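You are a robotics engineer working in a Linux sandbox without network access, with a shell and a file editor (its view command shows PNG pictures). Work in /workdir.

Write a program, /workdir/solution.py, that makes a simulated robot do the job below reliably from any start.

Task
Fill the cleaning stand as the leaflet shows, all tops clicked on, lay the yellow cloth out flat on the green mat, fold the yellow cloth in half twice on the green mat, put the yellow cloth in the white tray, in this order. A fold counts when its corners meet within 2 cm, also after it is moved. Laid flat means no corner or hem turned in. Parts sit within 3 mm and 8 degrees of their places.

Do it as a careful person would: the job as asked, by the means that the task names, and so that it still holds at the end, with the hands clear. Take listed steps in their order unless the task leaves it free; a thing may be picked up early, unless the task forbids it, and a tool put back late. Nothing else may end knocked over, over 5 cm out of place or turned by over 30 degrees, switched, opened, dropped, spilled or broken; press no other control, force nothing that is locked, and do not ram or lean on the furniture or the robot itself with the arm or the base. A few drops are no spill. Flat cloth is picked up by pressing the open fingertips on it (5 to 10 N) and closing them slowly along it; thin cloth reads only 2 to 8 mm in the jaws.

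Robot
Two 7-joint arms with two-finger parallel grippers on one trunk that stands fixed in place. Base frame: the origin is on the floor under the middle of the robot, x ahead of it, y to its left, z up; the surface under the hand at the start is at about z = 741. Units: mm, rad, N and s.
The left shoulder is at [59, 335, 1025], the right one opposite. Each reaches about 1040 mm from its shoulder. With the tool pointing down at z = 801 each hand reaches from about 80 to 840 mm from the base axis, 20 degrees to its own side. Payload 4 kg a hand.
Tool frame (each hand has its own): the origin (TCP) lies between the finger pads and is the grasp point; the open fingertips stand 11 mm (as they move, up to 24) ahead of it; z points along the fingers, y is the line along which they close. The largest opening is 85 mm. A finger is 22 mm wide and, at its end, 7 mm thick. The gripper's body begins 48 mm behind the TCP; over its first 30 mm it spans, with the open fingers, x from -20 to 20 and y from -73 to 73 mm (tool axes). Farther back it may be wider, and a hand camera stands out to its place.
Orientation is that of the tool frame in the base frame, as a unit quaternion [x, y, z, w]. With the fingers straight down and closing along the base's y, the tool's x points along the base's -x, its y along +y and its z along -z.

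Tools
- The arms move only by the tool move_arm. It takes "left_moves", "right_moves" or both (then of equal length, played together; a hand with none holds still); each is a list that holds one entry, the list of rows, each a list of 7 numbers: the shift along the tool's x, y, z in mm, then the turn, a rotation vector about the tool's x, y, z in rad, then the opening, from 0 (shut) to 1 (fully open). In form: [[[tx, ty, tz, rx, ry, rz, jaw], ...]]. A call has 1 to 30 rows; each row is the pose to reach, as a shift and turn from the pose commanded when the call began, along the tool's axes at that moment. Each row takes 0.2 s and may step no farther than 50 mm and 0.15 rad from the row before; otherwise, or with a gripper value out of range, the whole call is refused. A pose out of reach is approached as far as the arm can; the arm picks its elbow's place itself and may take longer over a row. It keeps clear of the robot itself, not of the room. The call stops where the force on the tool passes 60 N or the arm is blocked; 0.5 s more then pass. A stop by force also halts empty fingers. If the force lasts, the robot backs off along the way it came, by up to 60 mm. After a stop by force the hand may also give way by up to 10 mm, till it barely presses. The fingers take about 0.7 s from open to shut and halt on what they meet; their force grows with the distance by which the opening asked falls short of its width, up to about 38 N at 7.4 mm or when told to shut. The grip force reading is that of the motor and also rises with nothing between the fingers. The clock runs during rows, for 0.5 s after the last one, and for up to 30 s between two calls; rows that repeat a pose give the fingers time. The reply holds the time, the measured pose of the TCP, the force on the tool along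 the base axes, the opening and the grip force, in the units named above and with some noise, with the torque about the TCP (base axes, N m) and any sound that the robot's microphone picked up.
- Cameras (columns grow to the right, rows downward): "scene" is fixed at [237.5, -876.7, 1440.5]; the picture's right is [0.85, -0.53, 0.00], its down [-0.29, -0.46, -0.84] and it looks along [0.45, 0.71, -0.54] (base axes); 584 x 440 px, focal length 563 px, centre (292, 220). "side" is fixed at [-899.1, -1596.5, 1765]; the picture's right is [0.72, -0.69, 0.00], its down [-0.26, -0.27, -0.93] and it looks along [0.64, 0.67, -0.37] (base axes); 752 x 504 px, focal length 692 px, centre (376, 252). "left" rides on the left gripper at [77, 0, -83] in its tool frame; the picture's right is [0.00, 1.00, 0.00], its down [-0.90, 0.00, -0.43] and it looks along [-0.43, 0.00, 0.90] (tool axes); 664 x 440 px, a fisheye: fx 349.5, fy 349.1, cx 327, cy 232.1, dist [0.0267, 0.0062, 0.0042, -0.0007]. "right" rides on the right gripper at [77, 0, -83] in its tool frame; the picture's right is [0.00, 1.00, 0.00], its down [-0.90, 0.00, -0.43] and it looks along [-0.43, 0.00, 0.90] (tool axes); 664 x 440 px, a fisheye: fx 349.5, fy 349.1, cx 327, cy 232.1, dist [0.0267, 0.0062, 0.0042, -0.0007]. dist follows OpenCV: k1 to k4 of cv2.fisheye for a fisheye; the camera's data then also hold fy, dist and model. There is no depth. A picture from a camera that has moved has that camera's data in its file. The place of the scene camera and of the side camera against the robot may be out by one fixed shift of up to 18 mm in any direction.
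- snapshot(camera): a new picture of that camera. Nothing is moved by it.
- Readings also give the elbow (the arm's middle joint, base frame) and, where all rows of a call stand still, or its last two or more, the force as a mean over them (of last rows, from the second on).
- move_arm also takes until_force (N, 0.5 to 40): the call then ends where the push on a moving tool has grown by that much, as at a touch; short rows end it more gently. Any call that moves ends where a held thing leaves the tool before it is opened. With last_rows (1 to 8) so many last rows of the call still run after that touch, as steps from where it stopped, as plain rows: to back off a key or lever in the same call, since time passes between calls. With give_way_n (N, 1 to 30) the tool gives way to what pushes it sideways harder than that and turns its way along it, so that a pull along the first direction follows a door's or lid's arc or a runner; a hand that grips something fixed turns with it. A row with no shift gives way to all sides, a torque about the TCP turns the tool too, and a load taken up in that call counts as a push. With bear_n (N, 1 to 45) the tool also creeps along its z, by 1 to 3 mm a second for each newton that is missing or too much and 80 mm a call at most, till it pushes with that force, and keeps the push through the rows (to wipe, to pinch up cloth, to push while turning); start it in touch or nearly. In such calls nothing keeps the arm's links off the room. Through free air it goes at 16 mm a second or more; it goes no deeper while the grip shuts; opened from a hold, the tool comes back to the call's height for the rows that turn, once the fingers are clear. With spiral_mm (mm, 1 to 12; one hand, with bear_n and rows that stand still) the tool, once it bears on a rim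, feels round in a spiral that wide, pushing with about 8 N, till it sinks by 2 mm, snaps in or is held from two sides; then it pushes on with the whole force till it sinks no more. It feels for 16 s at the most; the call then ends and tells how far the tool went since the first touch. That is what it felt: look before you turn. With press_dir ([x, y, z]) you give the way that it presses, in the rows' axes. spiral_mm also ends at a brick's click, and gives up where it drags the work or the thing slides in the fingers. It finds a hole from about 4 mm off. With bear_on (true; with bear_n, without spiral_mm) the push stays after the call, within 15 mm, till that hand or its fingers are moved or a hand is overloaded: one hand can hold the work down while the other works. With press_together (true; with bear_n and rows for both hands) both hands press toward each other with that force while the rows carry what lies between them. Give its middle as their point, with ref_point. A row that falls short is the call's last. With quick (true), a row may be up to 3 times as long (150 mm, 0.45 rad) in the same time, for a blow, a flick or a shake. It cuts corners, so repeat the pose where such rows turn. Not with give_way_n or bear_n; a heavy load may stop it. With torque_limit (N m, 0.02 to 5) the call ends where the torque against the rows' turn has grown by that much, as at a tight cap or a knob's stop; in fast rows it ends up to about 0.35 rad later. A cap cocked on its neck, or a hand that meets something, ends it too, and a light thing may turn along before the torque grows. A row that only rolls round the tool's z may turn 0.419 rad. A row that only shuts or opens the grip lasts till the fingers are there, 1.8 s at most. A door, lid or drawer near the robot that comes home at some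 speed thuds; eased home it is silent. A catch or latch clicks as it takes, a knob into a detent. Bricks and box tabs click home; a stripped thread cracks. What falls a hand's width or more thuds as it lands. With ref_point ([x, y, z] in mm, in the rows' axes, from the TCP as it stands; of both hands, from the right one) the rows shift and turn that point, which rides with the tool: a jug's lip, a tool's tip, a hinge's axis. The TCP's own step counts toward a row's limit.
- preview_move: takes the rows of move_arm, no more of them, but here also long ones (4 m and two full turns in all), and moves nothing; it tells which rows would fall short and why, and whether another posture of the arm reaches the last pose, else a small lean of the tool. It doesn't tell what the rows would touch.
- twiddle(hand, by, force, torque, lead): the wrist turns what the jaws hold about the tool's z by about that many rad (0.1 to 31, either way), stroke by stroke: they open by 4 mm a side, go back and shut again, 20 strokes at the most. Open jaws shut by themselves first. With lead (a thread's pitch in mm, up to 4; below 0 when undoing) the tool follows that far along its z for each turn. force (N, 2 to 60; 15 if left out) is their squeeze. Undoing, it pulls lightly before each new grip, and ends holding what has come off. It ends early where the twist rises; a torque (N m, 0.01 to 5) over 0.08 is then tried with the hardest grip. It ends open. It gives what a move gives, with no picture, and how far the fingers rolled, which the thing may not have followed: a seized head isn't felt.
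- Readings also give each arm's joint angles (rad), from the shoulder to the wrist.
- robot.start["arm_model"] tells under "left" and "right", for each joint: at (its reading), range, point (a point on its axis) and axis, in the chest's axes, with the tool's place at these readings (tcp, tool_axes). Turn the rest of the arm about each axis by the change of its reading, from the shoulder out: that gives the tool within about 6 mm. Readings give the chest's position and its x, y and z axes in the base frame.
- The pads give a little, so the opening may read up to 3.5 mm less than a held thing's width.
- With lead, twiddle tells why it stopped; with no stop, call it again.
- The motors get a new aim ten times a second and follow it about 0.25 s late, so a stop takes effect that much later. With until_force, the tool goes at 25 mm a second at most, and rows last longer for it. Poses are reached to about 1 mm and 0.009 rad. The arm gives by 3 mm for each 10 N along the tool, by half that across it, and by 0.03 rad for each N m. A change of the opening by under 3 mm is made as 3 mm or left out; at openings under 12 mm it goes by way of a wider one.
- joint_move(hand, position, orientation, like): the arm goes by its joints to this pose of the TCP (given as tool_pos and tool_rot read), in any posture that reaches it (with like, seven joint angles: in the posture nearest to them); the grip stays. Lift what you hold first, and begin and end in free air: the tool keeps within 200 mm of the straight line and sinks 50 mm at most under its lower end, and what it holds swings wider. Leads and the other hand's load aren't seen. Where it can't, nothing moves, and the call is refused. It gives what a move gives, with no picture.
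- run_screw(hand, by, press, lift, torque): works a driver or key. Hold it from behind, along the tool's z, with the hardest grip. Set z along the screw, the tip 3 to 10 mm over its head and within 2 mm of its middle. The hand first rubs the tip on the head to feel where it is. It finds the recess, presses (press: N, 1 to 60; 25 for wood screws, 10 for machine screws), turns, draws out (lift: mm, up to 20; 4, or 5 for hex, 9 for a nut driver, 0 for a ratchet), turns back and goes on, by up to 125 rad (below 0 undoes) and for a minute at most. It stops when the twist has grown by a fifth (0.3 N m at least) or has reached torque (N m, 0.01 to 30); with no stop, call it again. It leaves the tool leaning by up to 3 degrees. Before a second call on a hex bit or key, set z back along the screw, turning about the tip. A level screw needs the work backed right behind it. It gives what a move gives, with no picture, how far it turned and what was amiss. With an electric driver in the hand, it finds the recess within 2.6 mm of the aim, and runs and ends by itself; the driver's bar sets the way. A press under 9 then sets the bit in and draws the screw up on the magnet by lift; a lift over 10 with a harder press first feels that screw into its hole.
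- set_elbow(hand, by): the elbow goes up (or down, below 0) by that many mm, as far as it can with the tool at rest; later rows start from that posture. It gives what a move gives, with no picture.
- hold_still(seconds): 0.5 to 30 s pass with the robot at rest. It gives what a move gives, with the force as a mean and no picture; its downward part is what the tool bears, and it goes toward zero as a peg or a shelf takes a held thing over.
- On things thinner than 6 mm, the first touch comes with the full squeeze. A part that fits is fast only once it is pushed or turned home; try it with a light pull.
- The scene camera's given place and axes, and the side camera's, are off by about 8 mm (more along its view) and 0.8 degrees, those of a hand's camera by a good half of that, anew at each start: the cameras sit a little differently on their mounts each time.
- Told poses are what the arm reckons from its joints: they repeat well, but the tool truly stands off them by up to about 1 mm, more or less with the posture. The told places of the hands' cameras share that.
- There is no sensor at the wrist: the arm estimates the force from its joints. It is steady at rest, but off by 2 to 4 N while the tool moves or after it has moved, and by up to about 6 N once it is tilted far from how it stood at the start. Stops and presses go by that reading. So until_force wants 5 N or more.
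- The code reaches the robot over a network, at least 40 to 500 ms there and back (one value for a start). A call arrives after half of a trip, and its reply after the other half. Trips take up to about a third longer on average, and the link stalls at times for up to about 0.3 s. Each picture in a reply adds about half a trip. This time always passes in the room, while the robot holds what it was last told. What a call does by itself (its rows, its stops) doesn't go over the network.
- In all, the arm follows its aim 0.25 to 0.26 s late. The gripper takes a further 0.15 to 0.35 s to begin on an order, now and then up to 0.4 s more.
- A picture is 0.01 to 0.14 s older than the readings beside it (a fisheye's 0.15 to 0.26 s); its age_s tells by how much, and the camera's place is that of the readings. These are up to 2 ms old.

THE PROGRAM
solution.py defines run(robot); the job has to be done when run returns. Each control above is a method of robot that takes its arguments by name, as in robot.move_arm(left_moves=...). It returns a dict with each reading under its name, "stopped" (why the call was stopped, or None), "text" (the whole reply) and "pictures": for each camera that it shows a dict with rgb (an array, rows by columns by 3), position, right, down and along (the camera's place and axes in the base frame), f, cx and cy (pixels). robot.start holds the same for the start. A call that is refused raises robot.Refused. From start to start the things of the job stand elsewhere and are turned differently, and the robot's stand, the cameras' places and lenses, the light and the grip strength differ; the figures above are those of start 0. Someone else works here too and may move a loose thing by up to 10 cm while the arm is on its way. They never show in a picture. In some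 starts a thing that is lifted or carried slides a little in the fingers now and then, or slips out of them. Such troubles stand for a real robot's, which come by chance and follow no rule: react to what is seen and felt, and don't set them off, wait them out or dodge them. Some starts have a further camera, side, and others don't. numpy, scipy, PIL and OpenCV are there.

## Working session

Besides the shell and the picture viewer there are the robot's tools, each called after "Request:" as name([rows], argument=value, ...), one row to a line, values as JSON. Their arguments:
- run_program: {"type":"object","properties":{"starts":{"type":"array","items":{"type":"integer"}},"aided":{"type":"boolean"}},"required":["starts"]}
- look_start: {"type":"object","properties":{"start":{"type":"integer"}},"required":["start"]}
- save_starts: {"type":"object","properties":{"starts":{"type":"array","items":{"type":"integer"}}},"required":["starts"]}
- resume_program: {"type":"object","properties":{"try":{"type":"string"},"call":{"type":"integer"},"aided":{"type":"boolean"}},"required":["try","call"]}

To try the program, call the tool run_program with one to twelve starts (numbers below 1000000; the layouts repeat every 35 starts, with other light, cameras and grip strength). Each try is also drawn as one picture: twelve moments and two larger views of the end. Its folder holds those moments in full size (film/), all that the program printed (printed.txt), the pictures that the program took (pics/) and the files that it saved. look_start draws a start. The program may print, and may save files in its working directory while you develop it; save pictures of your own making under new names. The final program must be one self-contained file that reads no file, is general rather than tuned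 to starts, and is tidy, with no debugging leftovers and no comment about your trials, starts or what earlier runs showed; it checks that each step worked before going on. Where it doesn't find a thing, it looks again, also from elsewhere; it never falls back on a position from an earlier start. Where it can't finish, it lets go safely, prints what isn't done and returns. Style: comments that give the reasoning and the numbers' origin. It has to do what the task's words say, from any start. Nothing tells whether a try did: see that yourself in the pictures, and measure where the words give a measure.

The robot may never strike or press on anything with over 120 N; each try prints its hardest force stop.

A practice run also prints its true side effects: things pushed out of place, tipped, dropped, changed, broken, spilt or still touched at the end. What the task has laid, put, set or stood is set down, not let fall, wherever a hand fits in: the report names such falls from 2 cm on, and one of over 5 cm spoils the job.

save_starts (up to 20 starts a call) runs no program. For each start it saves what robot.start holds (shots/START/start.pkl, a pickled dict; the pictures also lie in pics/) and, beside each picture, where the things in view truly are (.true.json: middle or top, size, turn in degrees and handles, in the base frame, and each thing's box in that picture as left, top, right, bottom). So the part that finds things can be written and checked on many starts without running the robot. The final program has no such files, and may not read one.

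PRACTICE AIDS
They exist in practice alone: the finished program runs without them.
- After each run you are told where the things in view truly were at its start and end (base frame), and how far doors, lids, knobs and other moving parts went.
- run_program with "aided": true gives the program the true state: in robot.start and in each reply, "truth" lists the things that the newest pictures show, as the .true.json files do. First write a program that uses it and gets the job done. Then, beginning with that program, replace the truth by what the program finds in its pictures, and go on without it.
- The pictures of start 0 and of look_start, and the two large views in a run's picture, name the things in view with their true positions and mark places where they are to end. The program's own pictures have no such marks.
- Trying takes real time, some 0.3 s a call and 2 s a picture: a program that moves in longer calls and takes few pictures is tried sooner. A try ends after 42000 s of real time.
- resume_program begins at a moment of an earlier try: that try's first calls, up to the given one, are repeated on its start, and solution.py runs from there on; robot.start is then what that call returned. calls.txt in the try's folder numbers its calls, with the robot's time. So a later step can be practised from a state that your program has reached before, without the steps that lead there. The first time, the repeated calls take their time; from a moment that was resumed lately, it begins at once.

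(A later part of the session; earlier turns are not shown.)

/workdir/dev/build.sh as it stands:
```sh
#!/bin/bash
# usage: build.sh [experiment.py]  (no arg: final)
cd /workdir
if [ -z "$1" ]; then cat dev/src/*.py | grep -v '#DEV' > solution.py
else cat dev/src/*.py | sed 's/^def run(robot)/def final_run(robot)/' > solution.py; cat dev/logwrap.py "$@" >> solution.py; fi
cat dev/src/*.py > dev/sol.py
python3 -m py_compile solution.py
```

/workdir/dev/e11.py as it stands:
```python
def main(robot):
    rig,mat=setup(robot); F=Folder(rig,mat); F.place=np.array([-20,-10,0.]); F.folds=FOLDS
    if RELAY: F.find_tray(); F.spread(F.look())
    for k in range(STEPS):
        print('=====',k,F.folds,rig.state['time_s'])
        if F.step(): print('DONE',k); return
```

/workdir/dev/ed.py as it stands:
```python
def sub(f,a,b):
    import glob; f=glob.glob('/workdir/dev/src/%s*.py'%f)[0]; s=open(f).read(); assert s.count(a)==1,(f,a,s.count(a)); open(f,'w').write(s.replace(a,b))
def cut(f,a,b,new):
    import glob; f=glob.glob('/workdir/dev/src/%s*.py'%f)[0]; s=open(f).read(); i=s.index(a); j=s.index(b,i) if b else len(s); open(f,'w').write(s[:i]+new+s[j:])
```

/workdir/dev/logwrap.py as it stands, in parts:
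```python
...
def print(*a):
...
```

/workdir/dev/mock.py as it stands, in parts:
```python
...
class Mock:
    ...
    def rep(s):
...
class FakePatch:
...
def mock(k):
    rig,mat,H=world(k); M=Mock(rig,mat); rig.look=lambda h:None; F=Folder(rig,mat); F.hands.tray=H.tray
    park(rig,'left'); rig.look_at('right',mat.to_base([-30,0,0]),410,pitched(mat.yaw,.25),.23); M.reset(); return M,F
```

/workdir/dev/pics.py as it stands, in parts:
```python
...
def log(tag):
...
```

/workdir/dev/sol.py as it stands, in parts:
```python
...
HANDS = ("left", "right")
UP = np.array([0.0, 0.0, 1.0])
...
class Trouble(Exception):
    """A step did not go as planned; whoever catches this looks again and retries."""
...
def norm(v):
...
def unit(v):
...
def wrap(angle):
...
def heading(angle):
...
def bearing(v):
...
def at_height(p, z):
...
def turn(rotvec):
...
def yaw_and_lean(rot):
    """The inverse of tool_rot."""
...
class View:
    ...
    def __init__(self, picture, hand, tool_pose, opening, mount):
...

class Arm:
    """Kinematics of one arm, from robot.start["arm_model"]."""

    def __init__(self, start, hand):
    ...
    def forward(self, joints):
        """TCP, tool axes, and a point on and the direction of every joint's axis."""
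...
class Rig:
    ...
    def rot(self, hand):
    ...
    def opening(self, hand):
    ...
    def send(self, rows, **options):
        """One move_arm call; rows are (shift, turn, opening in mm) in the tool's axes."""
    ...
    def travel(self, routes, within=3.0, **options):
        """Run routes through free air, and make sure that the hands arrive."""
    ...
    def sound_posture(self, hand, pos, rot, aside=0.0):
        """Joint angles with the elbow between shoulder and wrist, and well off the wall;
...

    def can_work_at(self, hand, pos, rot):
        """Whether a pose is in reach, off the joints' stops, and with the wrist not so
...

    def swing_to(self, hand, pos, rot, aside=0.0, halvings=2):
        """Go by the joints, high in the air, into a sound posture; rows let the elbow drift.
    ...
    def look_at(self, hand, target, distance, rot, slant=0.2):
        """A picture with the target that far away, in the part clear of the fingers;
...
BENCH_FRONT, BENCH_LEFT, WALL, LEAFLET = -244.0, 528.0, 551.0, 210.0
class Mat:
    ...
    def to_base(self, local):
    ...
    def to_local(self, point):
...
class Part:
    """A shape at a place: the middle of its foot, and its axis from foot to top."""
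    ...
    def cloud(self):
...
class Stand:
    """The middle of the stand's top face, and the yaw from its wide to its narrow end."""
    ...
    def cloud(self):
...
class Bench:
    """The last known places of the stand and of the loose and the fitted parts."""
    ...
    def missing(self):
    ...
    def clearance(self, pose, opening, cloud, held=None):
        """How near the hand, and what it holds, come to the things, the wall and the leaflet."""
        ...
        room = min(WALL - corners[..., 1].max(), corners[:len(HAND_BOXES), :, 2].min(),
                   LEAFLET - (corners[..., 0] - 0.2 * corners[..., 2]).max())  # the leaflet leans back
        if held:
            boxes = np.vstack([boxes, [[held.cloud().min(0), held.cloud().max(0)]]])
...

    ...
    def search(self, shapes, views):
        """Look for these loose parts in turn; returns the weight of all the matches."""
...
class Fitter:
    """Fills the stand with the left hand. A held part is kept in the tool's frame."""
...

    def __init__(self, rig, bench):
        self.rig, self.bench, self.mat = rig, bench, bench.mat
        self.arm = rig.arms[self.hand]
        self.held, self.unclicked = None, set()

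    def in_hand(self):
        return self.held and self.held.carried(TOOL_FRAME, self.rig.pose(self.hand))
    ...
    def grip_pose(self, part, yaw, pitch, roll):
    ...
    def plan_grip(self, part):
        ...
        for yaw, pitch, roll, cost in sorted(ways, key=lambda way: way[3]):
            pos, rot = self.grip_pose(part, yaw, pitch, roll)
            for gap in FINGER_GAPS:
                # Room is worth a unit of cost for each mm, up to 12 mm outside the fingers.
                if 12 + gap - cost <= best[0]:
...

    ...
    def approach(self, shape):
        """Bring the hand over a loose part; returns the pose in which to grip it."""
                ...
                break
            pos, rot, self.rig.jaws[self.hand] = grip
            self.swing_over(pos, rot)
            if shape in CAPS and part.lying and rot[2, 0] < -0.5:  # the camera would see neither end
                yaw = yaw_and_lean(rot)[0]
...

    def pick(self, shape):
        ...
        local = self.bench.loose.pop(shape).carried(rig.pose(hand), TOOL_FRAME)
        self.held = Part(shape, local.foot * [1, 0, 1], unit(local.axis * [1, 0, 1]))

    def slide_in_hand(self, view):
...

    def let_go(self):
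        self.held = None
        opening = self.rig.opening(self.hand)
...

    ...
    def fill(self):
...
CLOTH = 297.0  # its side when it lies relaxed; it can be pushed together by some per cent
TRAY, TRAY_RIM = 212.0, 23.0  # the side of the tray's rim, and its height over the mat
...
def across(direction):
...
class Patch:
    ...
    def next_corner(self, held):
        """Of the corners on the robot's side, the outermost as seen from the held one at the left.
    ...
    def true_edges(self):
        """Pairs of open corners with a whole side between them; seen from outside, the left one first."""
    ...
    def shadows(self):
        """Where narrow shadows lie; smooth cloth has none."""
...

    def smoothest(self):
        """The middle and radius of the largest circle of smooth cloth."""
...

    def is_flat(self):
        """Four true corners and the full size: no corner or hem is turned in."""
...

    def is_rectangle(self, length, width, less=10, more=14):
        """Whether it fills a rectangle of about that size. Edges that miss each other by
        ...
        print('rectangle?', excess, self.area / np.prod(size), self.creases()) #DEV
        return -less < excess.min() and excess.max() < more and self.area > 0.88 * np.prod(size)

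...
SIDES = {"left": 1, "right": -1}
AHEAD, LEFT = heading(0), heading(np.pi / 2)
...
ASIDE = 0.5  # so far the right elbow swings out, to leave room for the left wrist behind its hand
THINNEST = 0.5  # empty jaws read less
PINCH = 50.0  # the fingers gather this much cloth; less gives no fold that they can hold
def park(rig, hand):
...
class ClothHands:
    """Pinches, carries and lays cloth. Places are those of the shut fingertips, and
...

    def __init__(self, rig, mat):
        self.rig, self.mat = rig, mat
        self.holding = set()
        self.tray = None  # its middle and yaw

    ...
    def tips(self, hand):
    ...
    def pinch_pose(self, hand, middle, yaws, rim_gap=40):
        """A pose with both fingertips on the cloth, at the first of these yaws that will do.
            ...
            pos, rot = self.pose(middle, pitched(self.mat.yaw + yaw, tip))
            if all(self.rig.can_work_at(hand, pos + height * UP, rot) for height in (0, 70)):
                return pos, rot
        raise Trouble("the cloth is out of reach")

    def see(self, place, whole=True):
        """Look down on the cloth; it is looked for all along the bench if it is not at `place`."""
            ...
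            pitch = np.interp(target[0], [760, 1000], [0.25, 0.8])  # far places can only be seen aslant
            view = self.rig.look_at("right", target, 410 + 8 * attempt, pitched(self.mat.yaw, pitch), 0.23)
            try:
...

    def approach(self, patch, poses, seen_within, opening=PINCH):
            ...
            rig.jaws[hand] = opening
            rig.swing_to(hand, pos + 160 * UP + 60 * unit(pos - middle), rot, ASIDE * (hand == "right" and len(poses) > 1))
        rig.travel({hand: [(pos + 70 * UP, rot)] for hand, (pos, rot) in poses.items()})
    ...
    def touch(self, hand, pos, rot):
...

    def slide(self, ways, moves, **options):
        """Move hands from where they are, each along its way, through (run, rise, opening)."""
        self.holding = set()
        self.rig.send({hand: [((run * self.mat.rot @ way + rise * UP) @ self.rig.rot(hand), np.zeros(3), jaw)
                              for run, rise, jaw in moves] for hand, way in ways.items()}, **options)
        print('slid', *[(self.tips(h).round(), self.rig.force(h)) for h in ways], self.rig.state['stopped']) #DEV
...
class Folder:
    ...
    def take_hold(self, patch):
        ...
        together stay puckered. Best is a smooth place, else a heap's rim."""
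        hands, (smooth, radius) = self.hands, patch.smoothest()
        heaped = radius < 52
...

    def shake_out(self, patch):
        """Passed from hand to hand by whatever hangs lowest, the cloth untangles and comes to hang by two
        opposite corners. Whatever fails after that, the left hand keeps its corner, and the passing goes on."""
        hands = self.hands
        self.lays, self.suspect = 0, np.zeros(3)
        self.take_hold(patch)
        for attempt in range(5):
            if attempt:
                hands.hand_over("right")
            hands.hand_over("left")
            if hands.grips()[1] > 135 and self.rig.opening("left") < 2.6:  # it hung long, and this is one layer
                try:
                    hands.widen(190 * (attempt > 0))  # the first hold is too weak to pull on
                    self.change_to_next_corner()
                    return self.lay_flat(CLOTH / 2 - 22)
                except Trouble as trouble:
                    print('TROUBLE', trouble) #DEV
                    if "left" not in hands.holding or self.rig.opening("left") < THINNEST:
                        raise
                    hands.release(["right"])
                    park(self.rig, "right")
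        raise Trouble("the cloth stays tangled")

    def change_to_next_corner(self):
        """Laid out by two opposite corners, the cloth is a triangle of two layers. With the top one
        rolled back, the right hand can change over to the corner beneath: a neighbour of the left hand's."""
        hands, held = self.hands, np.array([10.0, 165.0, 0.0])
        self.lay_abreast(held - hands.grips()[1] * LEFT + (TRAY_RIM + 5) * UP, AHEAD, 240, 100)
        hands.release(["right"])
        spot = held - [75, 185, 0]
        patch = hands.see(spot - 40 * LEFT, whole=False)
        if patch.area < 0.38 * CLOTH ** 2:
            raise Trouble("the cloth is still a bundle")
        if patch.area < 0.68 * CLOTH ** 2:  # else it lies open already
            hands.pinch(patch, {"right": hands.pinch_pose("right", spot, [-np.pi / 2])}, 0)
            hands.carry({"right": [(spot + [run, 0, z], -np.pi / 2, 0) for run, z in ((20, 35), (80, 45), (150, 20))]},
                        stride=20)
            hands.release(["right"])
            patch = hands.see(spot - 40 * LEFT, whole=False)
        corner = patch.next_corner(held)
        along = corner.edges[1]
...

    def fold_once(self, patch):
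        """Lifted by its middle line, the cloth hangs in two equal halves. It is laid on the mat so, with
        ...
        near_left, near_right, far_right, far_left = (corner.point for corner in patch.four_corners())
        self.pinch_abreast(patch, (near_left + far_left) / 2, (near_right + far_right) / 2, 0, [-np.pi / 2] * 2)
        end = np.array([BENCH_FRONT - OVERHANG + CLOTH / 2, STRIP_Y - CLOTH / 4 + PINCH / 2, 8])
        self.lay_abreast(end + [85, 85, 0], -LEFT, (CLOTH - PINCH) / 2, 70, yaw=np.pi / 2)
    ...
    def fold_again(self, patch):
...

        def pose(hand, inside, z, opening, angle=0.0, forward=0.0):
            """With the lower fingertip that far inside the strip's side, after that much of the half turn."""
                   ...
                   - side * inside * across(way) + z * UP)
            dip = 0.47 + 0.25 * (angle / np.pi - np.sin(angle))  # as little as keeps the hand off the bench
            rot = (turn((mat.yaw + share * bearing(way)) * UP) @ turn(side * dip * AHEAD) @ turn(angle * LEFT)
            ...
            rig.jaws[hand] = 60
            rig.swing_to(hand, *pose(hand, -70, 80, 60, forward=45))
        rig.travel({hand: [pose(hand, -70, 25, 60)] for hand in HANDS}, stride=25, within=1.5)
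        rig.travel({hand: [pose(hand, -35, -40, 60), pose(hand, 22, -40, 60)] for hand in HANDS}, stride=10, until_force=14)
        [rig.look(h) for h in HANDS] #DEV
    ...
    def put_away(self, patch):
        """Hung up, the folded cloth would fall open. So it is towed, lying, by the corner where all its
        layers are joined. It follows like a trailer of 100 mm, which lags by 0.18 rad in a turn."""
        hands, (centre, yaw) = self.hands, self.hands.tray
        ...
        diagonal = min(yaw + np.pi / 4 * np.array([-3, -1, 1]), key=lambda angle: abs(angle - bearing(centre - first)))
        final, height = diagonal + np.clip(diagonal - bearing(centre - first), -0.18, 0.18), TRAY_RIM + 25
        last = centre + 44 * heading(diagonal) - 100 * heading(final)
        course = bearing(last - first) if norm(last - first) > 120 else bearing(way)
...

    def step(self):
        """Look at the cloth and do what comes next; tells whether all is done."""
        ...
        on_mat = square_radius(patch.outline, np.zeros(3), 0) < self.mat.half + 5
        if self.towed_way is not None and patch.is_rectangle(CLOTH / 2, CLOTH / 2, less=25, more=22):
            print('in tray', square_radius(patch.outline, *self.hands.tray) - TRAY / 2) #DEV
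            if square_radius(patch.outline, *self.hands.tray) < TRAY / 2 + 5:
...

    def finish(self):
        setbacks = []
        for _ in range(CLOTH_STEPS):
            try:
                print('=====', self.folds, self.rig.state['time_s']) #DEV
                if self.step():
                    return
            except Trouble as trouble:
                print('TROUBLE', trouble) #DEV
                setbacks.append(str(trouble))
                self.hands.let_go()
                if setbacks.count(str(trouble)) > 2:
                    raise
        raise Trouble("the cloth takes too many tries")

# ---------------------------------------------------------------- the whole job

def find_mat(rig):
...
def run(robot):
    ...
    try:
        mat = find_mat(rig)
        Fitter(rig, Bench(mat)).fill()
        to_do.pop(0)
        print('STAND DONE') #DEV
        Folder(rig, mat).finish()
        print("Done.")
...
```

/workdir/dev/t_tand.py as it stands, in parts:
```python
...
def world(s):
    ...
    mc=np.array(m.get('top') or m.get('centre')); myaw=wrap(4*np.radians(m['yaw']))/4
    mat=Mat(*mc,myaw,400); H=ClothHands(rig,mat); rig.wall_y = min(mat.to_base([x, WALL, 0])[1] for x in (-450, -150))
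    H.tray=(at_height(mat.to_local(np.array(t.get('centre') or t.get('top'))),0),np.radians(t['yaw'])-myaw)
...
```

View /workdir/view/a.png

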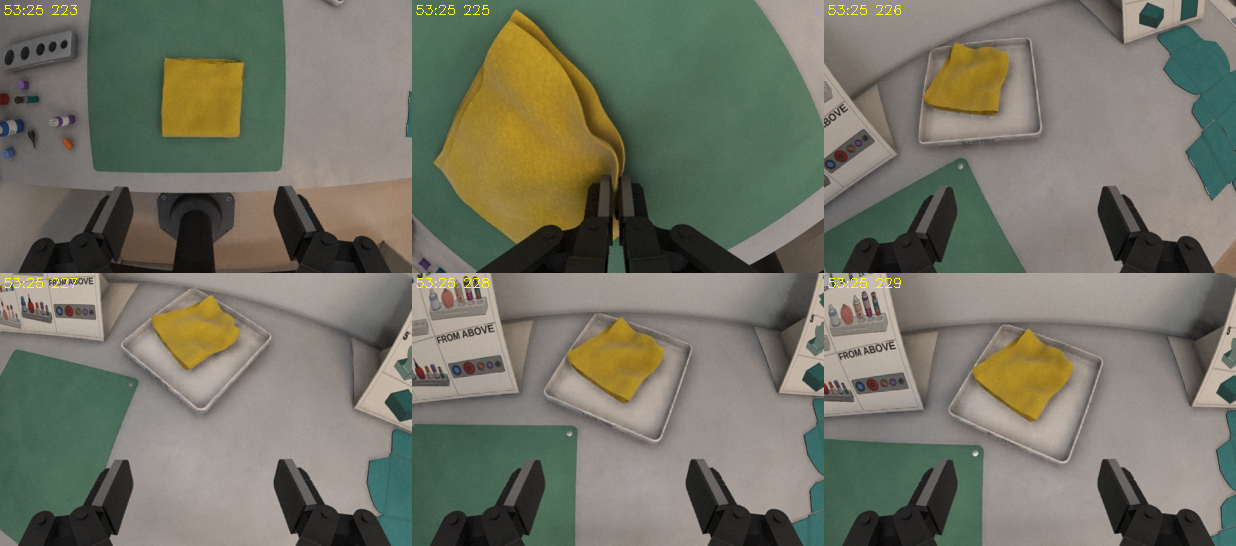

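```bash
cd /workdir/dev; cat > t_tow2.py <<'E'
from t_cal import *
import re,ast,glob
for d in sorted(glob.glob('/workdir/runs/0[4-9][0-9]_start*')):
    r,s=re.findall(r'(\d+)_start(\d+)',d)[0]; tag='%d:%s'%(int(r),s)
    if int(r)<int(sys.argv[1]): continue
    try: D=open(d+'/debug.txt').read().split('\n')
    except: continue
    for k,l in enumerate(D):
        if '] tow [' not in l: continue
        n=int(re.match(r'\[(\d+)',l)[1]); L=log(tag); R=load(tag); tw=[float(x) for x in l.split('[')[2].strip(']').split()]
        while L[n+1][0]=='move_arm' and L[n+1][2]['right_opening']<12: n+=1
        st=L[n][2]; rot=Rotation.from_quat(st['right_tool_rot']).as_matrix(); tip=R.mat.to_local(np.array(st['right_tool_pos'])+24*rot[:,2]); y,lean=yaw_and_lean(rot)
        c=[x for x in D[k:] if 'CLOTH  [' in x]
        if not c: continue
        C=np.array(ast.literal_eval(re.search(r'\[\[.*\]\]',c[0]).group())); c=C.mean(0); v=at_height(tip-c,0)
        c0=np.array(ast.literal_eval(re.search(r'\[\[.*\]\]',D[k-1]).group())) if 'CLOTH' in D[k-1] else C
        sp=lambda C:max(norm(a-b) for a in C for b in C)
        h=np.degrees(wrap(y-R.mat.yaw-np.pi/2)); yy=rot[:,1]*np.sign(rot[:,1]@R.mat.rot@v)
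        print(tag,np.round(tw),'hand %.0f pad %.0f packet %.0f len %.0f lean %.2f tipz %.0f spread %.0f -> %.0f'%(h,np.degrees(bearing(yy)-R.mat.yaw),np.degrees(bearing(v)),norm(v),norm(lean),tip[2],sp(c0),sp(C)),C[:,2].max())
E
python3 t_tow2.py 48
```

```text
52:12 [-134.  -57.  -13.] hand -22 pad -24 packet -28 len 154 lean 0.34 tipz 25 spread 34 -> 34 18
52:18 [-132.  -45.  -28.] hand -37 pad -41 packet -40 len 153 lean 0.54 tipz 28 spread 12 -> 19 11
52:28 [-134.  -56.  -28.] hand -37 pad -38 packet -50 len 152 lean 0.31 tipz 25 spread 7 -> 21 28
52:34 [-132.  -57.  -27.] hand -36 pad -37 packet -43 len 157 lean 0.25 tipz 25 spread 18 -> 18 6
53:17 [-133.  -35.  -76.] hand -86 pad -86 packet -87 len 135 lean 0.55 tipz 27 spread 15 -> 12 8
53:25 [-136.  -34.  -68.] hand -79 pad -83 packet -93 len 144 lean 0.91 tipz 32 spread 10 -> 18 28
```

```bash
cd /workdir/dev
grep -n "ASIDE\|aside" src/*.py | cut -c1-140; grep -n "LEAFLET\|WALL\b" src/30_mat.py; sed -n 1,30p src/50_stand.py
```

```text
src/20_arm.py:220:    def sound_posture(self, hand, pos, rot, aside=0.0):
src/20_arm.py:225:        midway = (arm.shoulder[1] + arm.wrist(pos, rot)[1]) / 2 - aside * radius
src/20_arm.py:238:    def swing_to(self, hand, pos, rot, aside=0.0, halvings=2):
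src/20_arm.py:241:        like = self.sound_posture(hand, self.arms[hand].within_reach(pos, rot), rot, aside)
src/20_arm.py:249:            self.swing_to(hand, *self.arms[hand].between(self.pose(hand), (pos, rot), 0.5), aside, halvings - 1)
src/20_arm.py:250:            return self.swing_to(hand, pos, rot, aside, halvings - 1)
src/45_partsight.py:159:    end, aside = part.at(part.shape.height * (facing > 0)), unit(np.cross(part.axis, view.pos - part.middle))
src/45_partsight.py:160:    arc = np.array([turn(part.axis * angle) @ aside for angle in np.linspace(0.5, np.pi - 0.5, 11)])
src/75_clothhands.py:8:ASIDE = 0.5  # so far the right elbow swings out, to leave room for the left wrist behind its hand
src/75_clothhands.py:82:            rig.swing_to(hand, pos + 160 * UP + 60 * unit(pos - middle), rot, ASIDE * (hand == "right" and len(poses
6:BENCH_FRONT, BENCH_LEFT, WALL, LEAFLET = -244.0, 528.0, 551.0, 210.0

# ---------------------------------------------------------------- the stand

# Each body's hole: distance from the stand's middle toward its narrow end, and radius.
HOLES = {SPRAY: (-77.5, 18.0), BULB: (-23.5, 15.0), GLUE: (24.0, 13.0), TUBE: (57.5, 11.0), BRUSH: (87.5, 9.0)}
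STAND_LENGTH, STAND_WIDTH, STAND_HEIGHT, HOLE_DEPTH = 212.0, 56.0, 30.0, 22.0


class Stand:
    """The middle of the stand's top face, and the yaw from its wide to its narrow end."""

    def __init__(self, top, yaw):
        self.top, self.yaw = top, yaw

    def hole(self, shape):
        return self.top + HOLES[shape][0] * heading(self.yaw)

    def cloud(self):
        block = np.mgrid[-0.5:0.5:28j, -0.5:0.5:8j, -1:0:3j].reshape(3, -1).T
        return self.top + block * [STAND_LENGTH, STAND_WIDTH, STAND_HEIGHT] @ turn(UP * self.yaw).T


def ring(radius, count):
    return radius * np.array([heading(2 * np.pi * k / count) for k in range(count)])


def shifted(image, offset):
    """The image whose every pixel shows what lay `offset` (columns, rows) away from it."""
    return cv2.warpAffine(image, np.float32([[1, 0, -offset[0]], [0, 1, -offset[1]]]), image.shape[::-1])
```

```bash
cd /workdir/dev; cat > _t.py <<'E'
from ed import *
# --- arms
sub('20','''    def can_work_at(self, hand, pos, rot):''','''    def arms_fit(self, poses):
        """Whether both hands can be at these poses at once: the robot keeps the arms' middle lines 127 mm apart."""
        lines = []
        for hand, pose in poses.items():
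            tcp, _, points, _ = self.arms[hand].forward(self.sound_posture(hand, *pose, ASIDE[hand]))
            lines.append(np.linspace(points[[3, 5]], [points[5], tcp], 20).reshape(-1, 3))
        return np.linalg.norm(lines[0][:, None] - lines[1], axis=2).min() > 138

    def can_work_at(self, hand, pos, rot):''')
sub('20','''class Arm:''','''ASIDE = {"left": 0.0, "right": 0.3}  # when both hands work together, the right elbow makes room for the left wrist


class Arm:''')
cut('75','ASIDE = 0.5','THINNEST =','')
sub('75','ASIDE * (hand == "right" and len(poses) > 1))','ASIDE[hand] * (len(poses) > 1))')
# --- bench clearance for pinches
sub('55','''                   LEAFLET - (corners[..., 0] - 0.2 * corners[..., 2]).max())  # the leaflet leans back
''','''                   np.maximum(LEAFLET - corners @ [1, 0, -0.2], -corners[..., 1]).min())  # it leans back, on the left
''')
sub('75','''    def __init__(self, rig, mat):
        self.rig, self.mat = rig, mat
''','''    def __init__(self, rig, bench):
        self.rig, self.bench, self.mat = rig, bench, bench.mat
''')
sub('75','''            if all(self.rig.can_work_at(hand, pos + height * UP, rot) for height in (0, 70)):
''','''            if (self.bench.clearance((pos, rot), PINCH, self.bench.cloud()) > 5
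                    and all(self.rig.can_work_at(hand, pos + height * UP, rot) for height in (0, 70))):
''')
sub('80','''    def __init__(self, rig, mat):
        self.rig, self.mat, self.hands = rig, mat, ClothHands(rig, mat)
''','''    def __init__(self, rig, bench):
        self.rig, self.mat, self.hands = rig, bench.mat, ClothHands(rig, bench)
''')
sub('90','''        mat = find_mat(rig)
        Fitter(rig, Bench(mat)).fill()
''','''        bench = Bench(find_mat(rig))
        Fitter(rig, bench).fill()
''')
sub('90','Folder(rig, mat).finish()','Folder(rig, bench).finish()')
# --- see with either hand
sub('75','def see(self, place, whole=True):','def see(self, place, whole=True, hand="right"):')
sub('75','self.rig.look_at("right", target, 410','self.rig.look_at(hand, target, 410')
sub('75','''    def slide(self, ways, moves, **options):
        """Move hands from where they are, each along its way, through (run, rise, opening)."""
        self.holding = set()
        self.rig.send({hand: [((run * self.mat.rot @ way + rise * UP) @ self.rig.rot(hand), np.zeros(3), jaw)
''','''    def slide(self, ways, moves, spin=0.0, **options):
        """Move hands from where they are, each along its way and turning by `spin`, through (run, rise, opening)."""
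        self.holding = set()
        self.rig.send({hand: [(*[run * self.mat.rot @ way + rise * UP, run * spin * UP] @ self.rig.rot(hand), jaw)
''')
sub('75','''    def let_go(self):
        """After a mishap: set''','''    def keep_one_hold(self):
        """After a mishap: one hand keeps what it has, and the other gets clear. Tells whether one had anything."""
        keepers = [hand for hand in sorted(self.holding) if self.rig.opening(hand) > THINNEST]
        if keepers:
            other = min(set(HANDS) - {keepers[0]})
            self.release([other])
            park(self.rig, other)
        return bool(keepers)

    def let_go(self):
        """After a mishap: set''')
# --- smooth place near the rim
cut('70','    def smoothest(self):','    def is_flat','''    def smooth_place(self):
        """As far out as smooth cloth leaves room for a pinch; and the radius of the largest smooth circle."""
        room = ndimage.distance_transform_edt(self.mask & ~self.shadows())[self.mask]
        worth = np.minimum(room, 42) + 0.01 * np.linalg.norm(self.points - self.middle, axis=1)
        return self.points[np.argmax(worth)], room.max()

''')
sub('80','patch.smoothest()','patch.smooth_place()')
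cut('80','    def shake_out(self, patch):','    def fold_once','''    def shake_out(self, patch):
        """Passed from hand to hand by whatever hangs lowest, the cloth untangles and comes to hang by two
        opposite corners. Whatever fails after that, one hand keeps its corner, and the passing goes on."""
        hands = self.hands
        self.folds, self.towed_way, self.lays, self.suspect = 0, None, 0, np.zeros(3)
        self.take_hold(patch)
        for _ in range(5):
            if firm := "left" in hands.holding:  # only a corner that was taken in the air is sure to stand a pull
                hands.hand_over("right")
            hands.hand_over("left")
            if hands.grips()[1] > 135 and self.rig.opening("left") < 2.6:  # it hung long, and this is one layer
                try:
                    hands.widen(190 * firm)
                    self.change_to_next_corner()
                    return self.lay_flat(CLOTH / 2 - 22, 25)
                except Trouble as trouble:
                    print('TROUBLE', trouble) #DEV
                    if not hands.keep_one_hold():
                        raise
        raise Trouble("the cloth stays tangled")

    def change_to_next_corner(self):
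        """Laid out by two opposite corners, the cloth is a triangle of two layers. The right hand
        changes over to its apex, which is a neighbour of the left hand's corner."""
        hands, held = self.hands, np.array([10.0, 165.0, 0.0])
        self.lay_abreast(held - hands.grips()[1] * LEFT + (TRAY_RIM + 5) * UP, AHEAD, 240, 100)
        hands.release(["right"])
        patch = hands.see(held - [75, 225, 0], whole=False)
        corner = patch.next_corner(held)
        along = corner.edges[1]
        print('next', corner.tip, corner.flaw, norm(corner.tip - held), along @ unit(held - corner.tip)) #DEV
        if corner.flaw > 2.2:
            raise Trouble("no second corner lies open")
        grip = corner.tip + MARGIN * along + (6 + PINCH / 2) * across(-along)
        hands.pinch(patch, {"right": hands.pinch_pose("right", grip, bearing(-along) + np.array([0, 0.3, 0.6, 0.9]))}, 0)

    def poses_abreast(self, left, right, shift, turns=None):
        """For a pinch with both hands at the ends of a line, moved by `shift`. Each hand's camera stands
        that turn off the way which the pair faces: if not given, outward, but never toward the wrists' stops."""
        along = unit(left - right)
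        facing = bearing(-across(along))
        turns = turns or ((np.pi / 2, -np.pi / 2) if abs(facing) < 0.6 else [-np.copysign(np.pi / 2, facing)] * 2)
        grips = (left - MARGIN * along + shift, right + MARGIN * along + shift)
        poses = {hand: self.hands.pinch_pose(hand, grip, [facing + own]) for hand, grip, own in zip(HANDS, grips, turns)}
        if abs(facing) > 1.9 or not self.rig.arms_fit(poses):
            raise Trouble("the arms would be in each other's way")
        return poses

    def lay_flat(self, half=0.0, y=0.0):
        """Lay the cloth, held by two corners, toward the robot and on over the bench's edge, where the
        pinched hem falls out by its weight. Then draw it back onto the mat, pressing on its far corners.
        One hand or the other has it all the time, so it can't slide off the bench."""
        hands = self.hands
        self.lay_abreast([BENCH_FRONT - 30, y, 20], -AHEAD, 255, 110, half)
        hands.release(["left"])
        patch = hands.see([-140, y + 70, 0], whole=False, hand="left")
        if patch.area < 0.4 * CLOTH ** 2:
            raise Trouble("the cloth lies doubled")
        inner = patch.inner(21)
        right = inner[np.argmax(inner @ (AHEAD - LEFT))]
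        crowding = np.maximum(180 - np.linalg.norm(inner - right, axis=1), 0)  # the hands need that much room
        starts = {"left": inner[np.argmax(inner @ (AHEAD + LEFT) - 20 * crowding)], "right": right}
        spin, goals = 0.0, {hand: (CLOTH / 2 - 22) * (AHEAD + side * LEFT) - 30 * AHEAD for hand, side in SIDES.items()}
        if norm(starts["left"] - right) < 0.72 * CLOTH:
            # The left side is turned in. The right one is swung round to where both hands can take it.
            spin = np.clip(-0.42 - bearing(right - hands.tips("right")), -0.8, 0)
            goals = {hand: [73, -138, 0] + turn(spin * UP) @ (start - right) for hand, start in starts.items()}
        print('tug', starts, goals, spin) #DEV
        poses = {hand: hands.pose(start, turn(-spin * UP) @ hands.pinch_pose(hand, goals[hand], [0, -0.8], 15)[1])
                 for hand, start in starts.items()}
        for hand, pose in poses.items():
            if hand in hands.holding:
                hands.release([hand])
            hands.approach(patch, {hand: pose}, 0, 0)
            hands.touch(hand, *pose)
        hands.slide({hand: goals[hand] - starts[hand] for hand in HANDS},
                    [(share, 0, 0) for share in (0, 0, *np.linspace(0, 1, 20), 1, 1)], spin, bear_n=6)
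        self.place, self.suspect = -30 * AHEAD, -heading(spin)

    def spread(self, patch):
        """One step toward a flat cloth: it is laid again from one of its edges, or else shaken out."""
        self.folds, self.towed_way, self.lays = 0, None, self.lays + 1
        plans = []
        for edge, order in itertools.product(patch.true_edges(), (1, -1)):
            side = (edge[1] - edge[0]) / CLOTH
            # Best is an edge that can be laid flat at once, lies away from a possible hem and has its full length.
            merit = (order > 0) + 0.9 * across(side) @ self.suspect + 15 * min(norm(side), 0.97)
            with contextlib.suppress(Trouble):
                plans.append((merit, order, self.poses_abreast(*edge[::order], (8 + PINCH / 2) * unit(across(side)))))
                print('plan %.1f' % bearing(across(side)), order, merit) #DEV
        print('edges', [round(bearing(across(b - a)), 1) for a, b in patch.true_edges()]) #DEV
        if not plans or self.lays > 4 or patch.area < 0.55 * CLOTH ** 2:
            return self.shake_out(patch)
        _, order, poses = max(plans, key=lambda plan: plan[0])
        print('facing %.1f' % bearing(order * across((poses['right'][0] - poses['left'][0]) @ self.mat.rot))) #DEV
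        self.hands.pinch(patch, poses)
        if order > 0:
            self.lay_flat()
        else:  # laid away from the robot, it ends with the edge that hung free on the near side
            self.lay_abreast([45, -15, 45], AHEAD, 245, 75)
            self.hands.release(HANDS)
            self.suspect = AHEAD

''')
sub('80','''        self.pinch_abreast(patch, (near_left + far_left) / 2, (near_right + far_right) / 2, 0, [-np.pi / 2] * 2)
''','''        hands.pinch(patch, self.poses_abreast((near_left + far_left) / 2, (near_right + far_right) / 2, 0, [-np.pi / 2] * 2))
''')
# --- fold 2 approach
sub('80','def pose(hand, inside, z, opening, angle=0.0, forward=0.0):','def pose(hand, inside, z, opening, angle=0.0, forward=0.0, dip=0.47):')
sub('80','dip = 0.47 + 0.25 * (angle','dip += 0.25 * (angle')
sub('80','''            rig.swing_to(hand, *pose(hand, -70, 80, 60, forward=45))
        rig.travel({hand: [pose(hand, -70, 25, 60)] for hand in HANDS}, stride=25, within=1.5)
''','''            rig.swing_to(hand, *pose(hand, -70, 80, 60, forward=55))
        # The wrists go down first: level with the shoulders, they would be too near to them.
        rig.travel({hand: [pose(hand, -60, 50, 60, forward=run, dip=0.1) for run in (40, 0)] for hand in HANDS},
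                   stride=25, within=1.5)
''')
# --- tow
sub('80','It follows like a trailer of 100 mm, which lags by 0.18 rad in a turn.','It follows like a trailer of 100 mm, which runs 0.12 rad askew.')
sub('80','''        final, height = diagonal + np.clip(diagonal - bearing(centre - first), -0.18, 0.18), TRAY_RIM + 25
        last = centre + 44 * heading''','''        final, height = diagonal + 0.12, TRAY_RIM + 25
        last = centre + 42 * heading''')
sub('70','def is_rectangle(self, length, width, less=10, more=14):','def is_rectangle(self, length, width, less=10, more=14, share=0.88):')
sub('70','self.area > 0.88 * np.prod(size)','self.area > share * np.prod(size)')
sub('80','''    def step(self):''','''    def step(self, afresh):''')
sub('80','''        if self.towed_way is not None and patch.is_rectangle(CLOTH / 2, CLOTH / 2, less=25, more=22):
''','''        if afresh:
            self.shake_out(patch)
        elif self.towed_way is not None and patch.is_rectangle(CLOTH / 2, CLOTH / 2, less=25, more=22, share=0.82):
''')
cut('80','    def finish(self):','','''    def finish(self):
        setbacks = 0  # in a row; after three, the cloth is taken up afresh
        for _ in range(CLOTH_STEPS):
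            try:
                print('=====', self.folds, self.rig.state['time_s']) #DEV
                if self.step(afresh=setbacks > 2):
                    return
                setbacks = 0
            except Trouble as trouble:
                print('TROUBLE', trouble) #DEV
                setbacks += 1
                self.hands.let_go()
                if setbacks > 7:
                    raise
            if self.rig.state['time_s'] > TIME_LIMIT: raise Trouble('dev time limit') #DEV
        raise Trouble("the cloth takes too many tries")
''')
sub('80','''        for _ in range(5):
            if firm''','''        for _ in range(5):
            if self.rig.state['time_s'] > TIME_LIMIT: raise Trouble('dev time limit') #DEV
            if firm''')
# --- stand: do not repeat a failing grip
sub('60','''        self.held, self.unclicked = None, set()
''','''        self.held, self.unclicked = None, set()
        self.tried = []  # the tool's axes in the grips that were begun since a part was last caught
''')
sub('60','''            pos, rot = self.grip_pose(part, yaw, pitch, roll)
            for gap''','''            pos, rot = self.grip_pose(part, yaw, pitch, roll)
            cost += 20 * (sum(np.allclose(rot, other, atol=0.15) for other in self.tried) // 2)
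            for gap''')
sub('60','''            pos, rot, self.rig.jaws[self.hand] = grip
''','''            pos, rot, self.rig.jaws[self.hand] = grip
            self.tried.append(rot)
''')
sub('60','''        self.held = Part(shape, local.foot * [1, 0, 1], unit(local.axis * [1, 0, 1]))
''','''        self.held, self.tried = Part(shape, local.foot * [1, 0, 1], unit(local.axis * [1, 0, 1])), []
''')
E
python3 _t.py; echo 'TIME_LIMIT=1e9' >> logwrap.py
cat > e20.py <<'E'
TIME_LIMIT=1750
def main(robot): final_run(robot)
E
python3 - <<'E'
import re
s=open('t_tand.py').read().replace("H=ClothHands(rig,mat)","B=Bench(mat); B.stand=Stand(mat.to_base([70,330,28]),myaw-np.pi/2); B.fitted=set(B.missing()); H=ClothHands(rig,B)"); open('t_tand.py','w').write(s)
s=open('mock.py').read().replace("F=Folder(rig,mat)","F=Folder(rig,H.bench)"); open('mock.py','w').write(s)
s=open('e11.py').read().replace("F=Folder(rig,mat)","B=Bench(mat); B.stand=Stand(mat.to_base([70,330,28]),mat.yaw-np.pi/2); F=Folder(rig,B)").replace("F.step()","F.step(False)"); open('e11.py','w').write(s)
E
./build.sh dev/e20.py
cat > t_m1.py <<'E'
from mock import *
import sol,sys
sol.print=lambda *a:0; sol.CLOTH_=lambda *a,**k:0
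def one(s):
    o=[]
    for C,f in (((85,-165),1.2),((118,-148),1.57)):
        M,F=mock(s); C=np.array([*C,0.]); al=heading(f-np.pi/2)
        try:
            F.hands.pinch(FakePatch([(0,0)]),F.poses_abreast(C-297*al,C,33*heading(f))); F.lay_abreast([BENCH_FRONT - 30, 0, 20], -AHEAD, 255, 110); o.append(M.rep()[:7])
        except Trouble as t: o.append(str(t)[-7:])
    M,F=mock(s)
    try: F.fold_once(FakePatch([(-178,148),(-178,-148),(118,-148),(118,148)])); o.append(M.rep()[:7])
    except Trouble as t: o.append(str(t))
    M,F=mock(s); P=FakePatch([(-270,36),(-270,-114),(22,-114),(22,36)]); sol.Patch=lambda *a:P
    try: F.fold_again(P); o.append(M.rep())
    except Trouble as t: o.append(str(t))
    for h in HANDS:
        try: F.hands.pinch_pose(h,np.array([96,126*SIDES[h],0]),[0],15)
        except Trouble as t: o.append(h+str(t))
    return '%d '%s+' | '.join(o)
from multiprocessing import Pool
for l in Pool().map(one,range(35)): print(l)
E
python3 t_m1.py
```

```text
0 gap 218 | gap 149 | gap 190 | gap 106@74/102 j4 2.33 2.43 j6 1.05..1.63 j7 2.4 2.4
1 gap 180 | r's way | gap 136 | gap 106@74/102 j4 2.34 2.07 j6 1.01..1.76 j7 2.5 2.6
2 gap 180 | r's way | gap 141 | gap 106@74/102 j4 2.28 2.09 j6 1.00..1.70 j7 2.5 2.6
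3 gap 163 | r's way | gap 130 | gap 106@74/102 j4 2.21 2.01 j6 1.00..1.70 j7 2.5 2.7
4 gap 203 | gap 130 | gap 195 | gap 106@74/102 j4 2.29 2.42 j6 1.13..1.68 j7 2.5 2.3
5 gap 181 | r's way | gap 141 | gap 106@74/102 j4 2.16 2.17 j6 1.08..1.68 j7 2.6 2.5
6 gap 194 | gap 119 | gap 162 | gap 106@74/102 j4 2.48 2.29 j6 1.01..1.73 j7 2.4 2.4
7 gap 215 | gap 143 | gap 188 | gap 106@74/102 j4 2.20 2.40 j6 1.09..1.67 j7 2.5 2.4
8 gap 238 | gap 182 | gap 198 | gap 106@74/102 j4 2.24 2.48 j6 0.58..1.74 j7 2.3 2.6
9 gap 194 | gap 119 | gap 153 | gap 106@74/102 j4 2.30 2.24 j6 1.05..1.66 j7 2.5 2.5
10 gap 201 | gap 125 | gap 173 | gap 106@74/102 j4 2.34 2.32 j6 1.07..1.64 j7 2.5 2.4
11 gap 210 | gap 143 | gap 170 | gap 106@74/102 j4 2.08 2.26 j6 1.03..1.66 j7 2.6 2.6
12 gap 197 | gap 123 | gap 160 | gap 106@74/102 j4 2.20 2.23 j6 1.06..1.64 j7 2.5 2.5
13 gap 193 | gap 136 | gap 174 | gap 106@74/102 j4 2.25 2.32 j6 1.11..1.69 j7 2.6 2.4
14 gap 216 | gap 148 | gap 177 | gap 106@74/102 j4 2.43 2.39 j6 1.04..1.62 j7 2.4 2.5
15 gap 198 | gap 122 | gap 177 | gap 106@74/102 j4 2.37 2.34 j6 1.07..1.66 j7 2.5 2.4
16 gap 214 | gap 146 | gap 191 | gap 106@74/102 j4 2.31 2.43 j6 1.10..1.64 j7 2.4 2.4
17 gap 196 | r's way | gap 153 | gap 106@74/102 j4 2.41 2.16 j6 0.97..1.72 j7 2.4 2.6
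18 gap 194 | gap 118 | gap 164 | gap 106@74/102 j4 2.44 2.27 j6 1.03..1.72 j7 2.4 2.4
19 gap 213 | gap 140 | gap 187 | gap 106@74/102 j4 2.25 2.41 j6 1.11..1.66 j7 2.5 2.4
20 gap 221 | gap 155 | gap 186 | gap 106@74/102 j4 2.17 2.42 j6 0.94..1.67 j7 2.5 2.5
21 gap 155 | r's way | gap 116 | gap 106@74/102 j4 2.14 1.97 j6 1.06..1.72 j7 2.6 2.7
22 gap 192 | gap 129 | gap 155 | gap 106@74/102 j4 2.26 2.27 j6 1.06..1.66 j7 2.6 2.5
23 gap 206 | gap 133 | gap 188 | gap 106@74/102 j4 2.31 2.43 j6 1.13..1.67 j7 2.5 2.4
24 gap 188 | gap 135 | gap 170 | gap 106@74/102 j4 2.17 2.26 j6 1.13..1.72 j7 2.6 2.4
25 gap 141 | r's way | gap 119 | gap 106@74/102 j4 2.12 1.95 j6 1.02..1.69 j7 2.6 2.8
26 gap 208 | gap 135 | gap 174 | gap 106@74/102 j4 2.16 2.35 j6 1.14..1.68 j7 2.6 2.4
27 gap 188 | r's way | gap 149 | gap 106@74/102 j4 2.22 2.16 j6 1.05..1.66 j7 2.5 2.5
28 gap 212 | gap 144 | gap 175 | gap 106@74/102 j4 2.17 2.25 j6 0.96..1.69 j7 2.4 2.6
29 gap 215 | gap 150 | gap 199 | gap 106@74/102 j4 2.33 2.51 j6 1.10..1.66 j7 2.5 2.3
30 gap 210 | gap 137 | gap 183 | gap 106@74/102 j4 2.46 2.37 j6 1.06..1.66 j7 2.4 2.4
31 gap 201 | gap 126 | gap 182 | gap 106@74/102 j4 2.33 2.34 j6 1.09..1.66 j7 2.5 2.3
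32 gap 164 | r's way | gap 128 | gap 106@74/102 j4 2.26 2.03 j6 1.01..1.73 j7 2.5 2.7
33 gap 197 | gap 121 | gap 163 | gap 106@74/102 j4 2.43 2.30 j6 1.03..1.69 j7 2.5 2.4
34 gap 210 | gap 143 | gap 171 | gap 106@74/102 j4 2.47 2.30 j6 1.00..1.67 j7 2.3 2.5
```

```bash
cd /workdir/dev; python3 - <<'E'
from ed import *
sub('20','''        """Whether both hands can be at these poses at once: the robot keeps the arms' middle lines 127 mm apart."""
        lines = []
        for hand, pose in poses.items():
            tcp, _, points, _ = self.arms[hand].forward(self.sound_posture(hand, *pose, ASIDE[hand]))
''','''        """Whether both hands can hover over these poses at once: the robot keeps the arms' middle lines 127 mm apart."""
        lines = []
        for hand, (pos, rot) in poses.items():
            tcp, _, points, _ = self.arms[hand].forward(self.sound_posture(hand, pos + 70 * UP, rot, ASIDE[hand]))
''')
sub('20','.min() > 138','.min() > 133')
E
./build.sh dev/e20.py; python3 t_m1.py | cut -c1-34 | paste - - - 
```

```text
0 gap 218 | gap 149 | gap 190 | ga	1 gap 180 | r's way | gap 136 | ga	2 gap 180 | r's way | gap 141 | ga
3 gap 163 | r's way | gap 130 | ga	4 gap 203 | gap 130 | gap 195 | ga	5 gap 181 | r's way | gap 141 | ga
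6 gap 194 | gap 119 | gap 162 | ga	7 gap 215 | gap 143 | gap 188 | ga	8 gap 238 | gap 182 | gap 198 | ga
9 gap 194 | gap 119 | gap 153 | ga	10 gap 201 | gap 125 | gap 173 | g	11 gap 210 | gap 143 | gap 170 | g
12 gap 197 | gap 123 | gap 160 | g	13 gap 193 | gap 136 | gap 174 | g	14 gap 216 | gap 148 | gap 177 | g
15 gap 198 | gap 122 | gap 177 | g	16 gap 214 | gap 146 | gap 191 | g	17 gap 196 | r's way | gap 153 | g
18 gap 194 | gap 118 | gap 164 | g	19 gap 213 | gap 140 | gap 187 | g	20 gap 221 | gap 155 | gap 186 | g
21 gap 155 | r's way | gap 116 | g	22 gap 192 | r's way | gap 155 | g	23 gap 206 | gap 133 | gap 188 | g
24 gap 188 | gap 135 | gap 170 | g	25 gap 141 | r's way | gap 119 | g	26 gap 208 | gap 135 | gap 174 | g
27 gap 188 | r's way | gap 149 | g	28 gap 212 | gap 144 | gap 175 | g	29 gap 215 | gap 150 | gap 199 | g
30 gap 210 | gap 137 | gap 183 | g	31 gap 201 | gap 126 | gap 182 | g	32 gap 164 | r's way | gap 128 | g
33 gap 197 | gap 121 | gap 163 | g	34 gap 210 | gap 143 | gap 171 | g	
```

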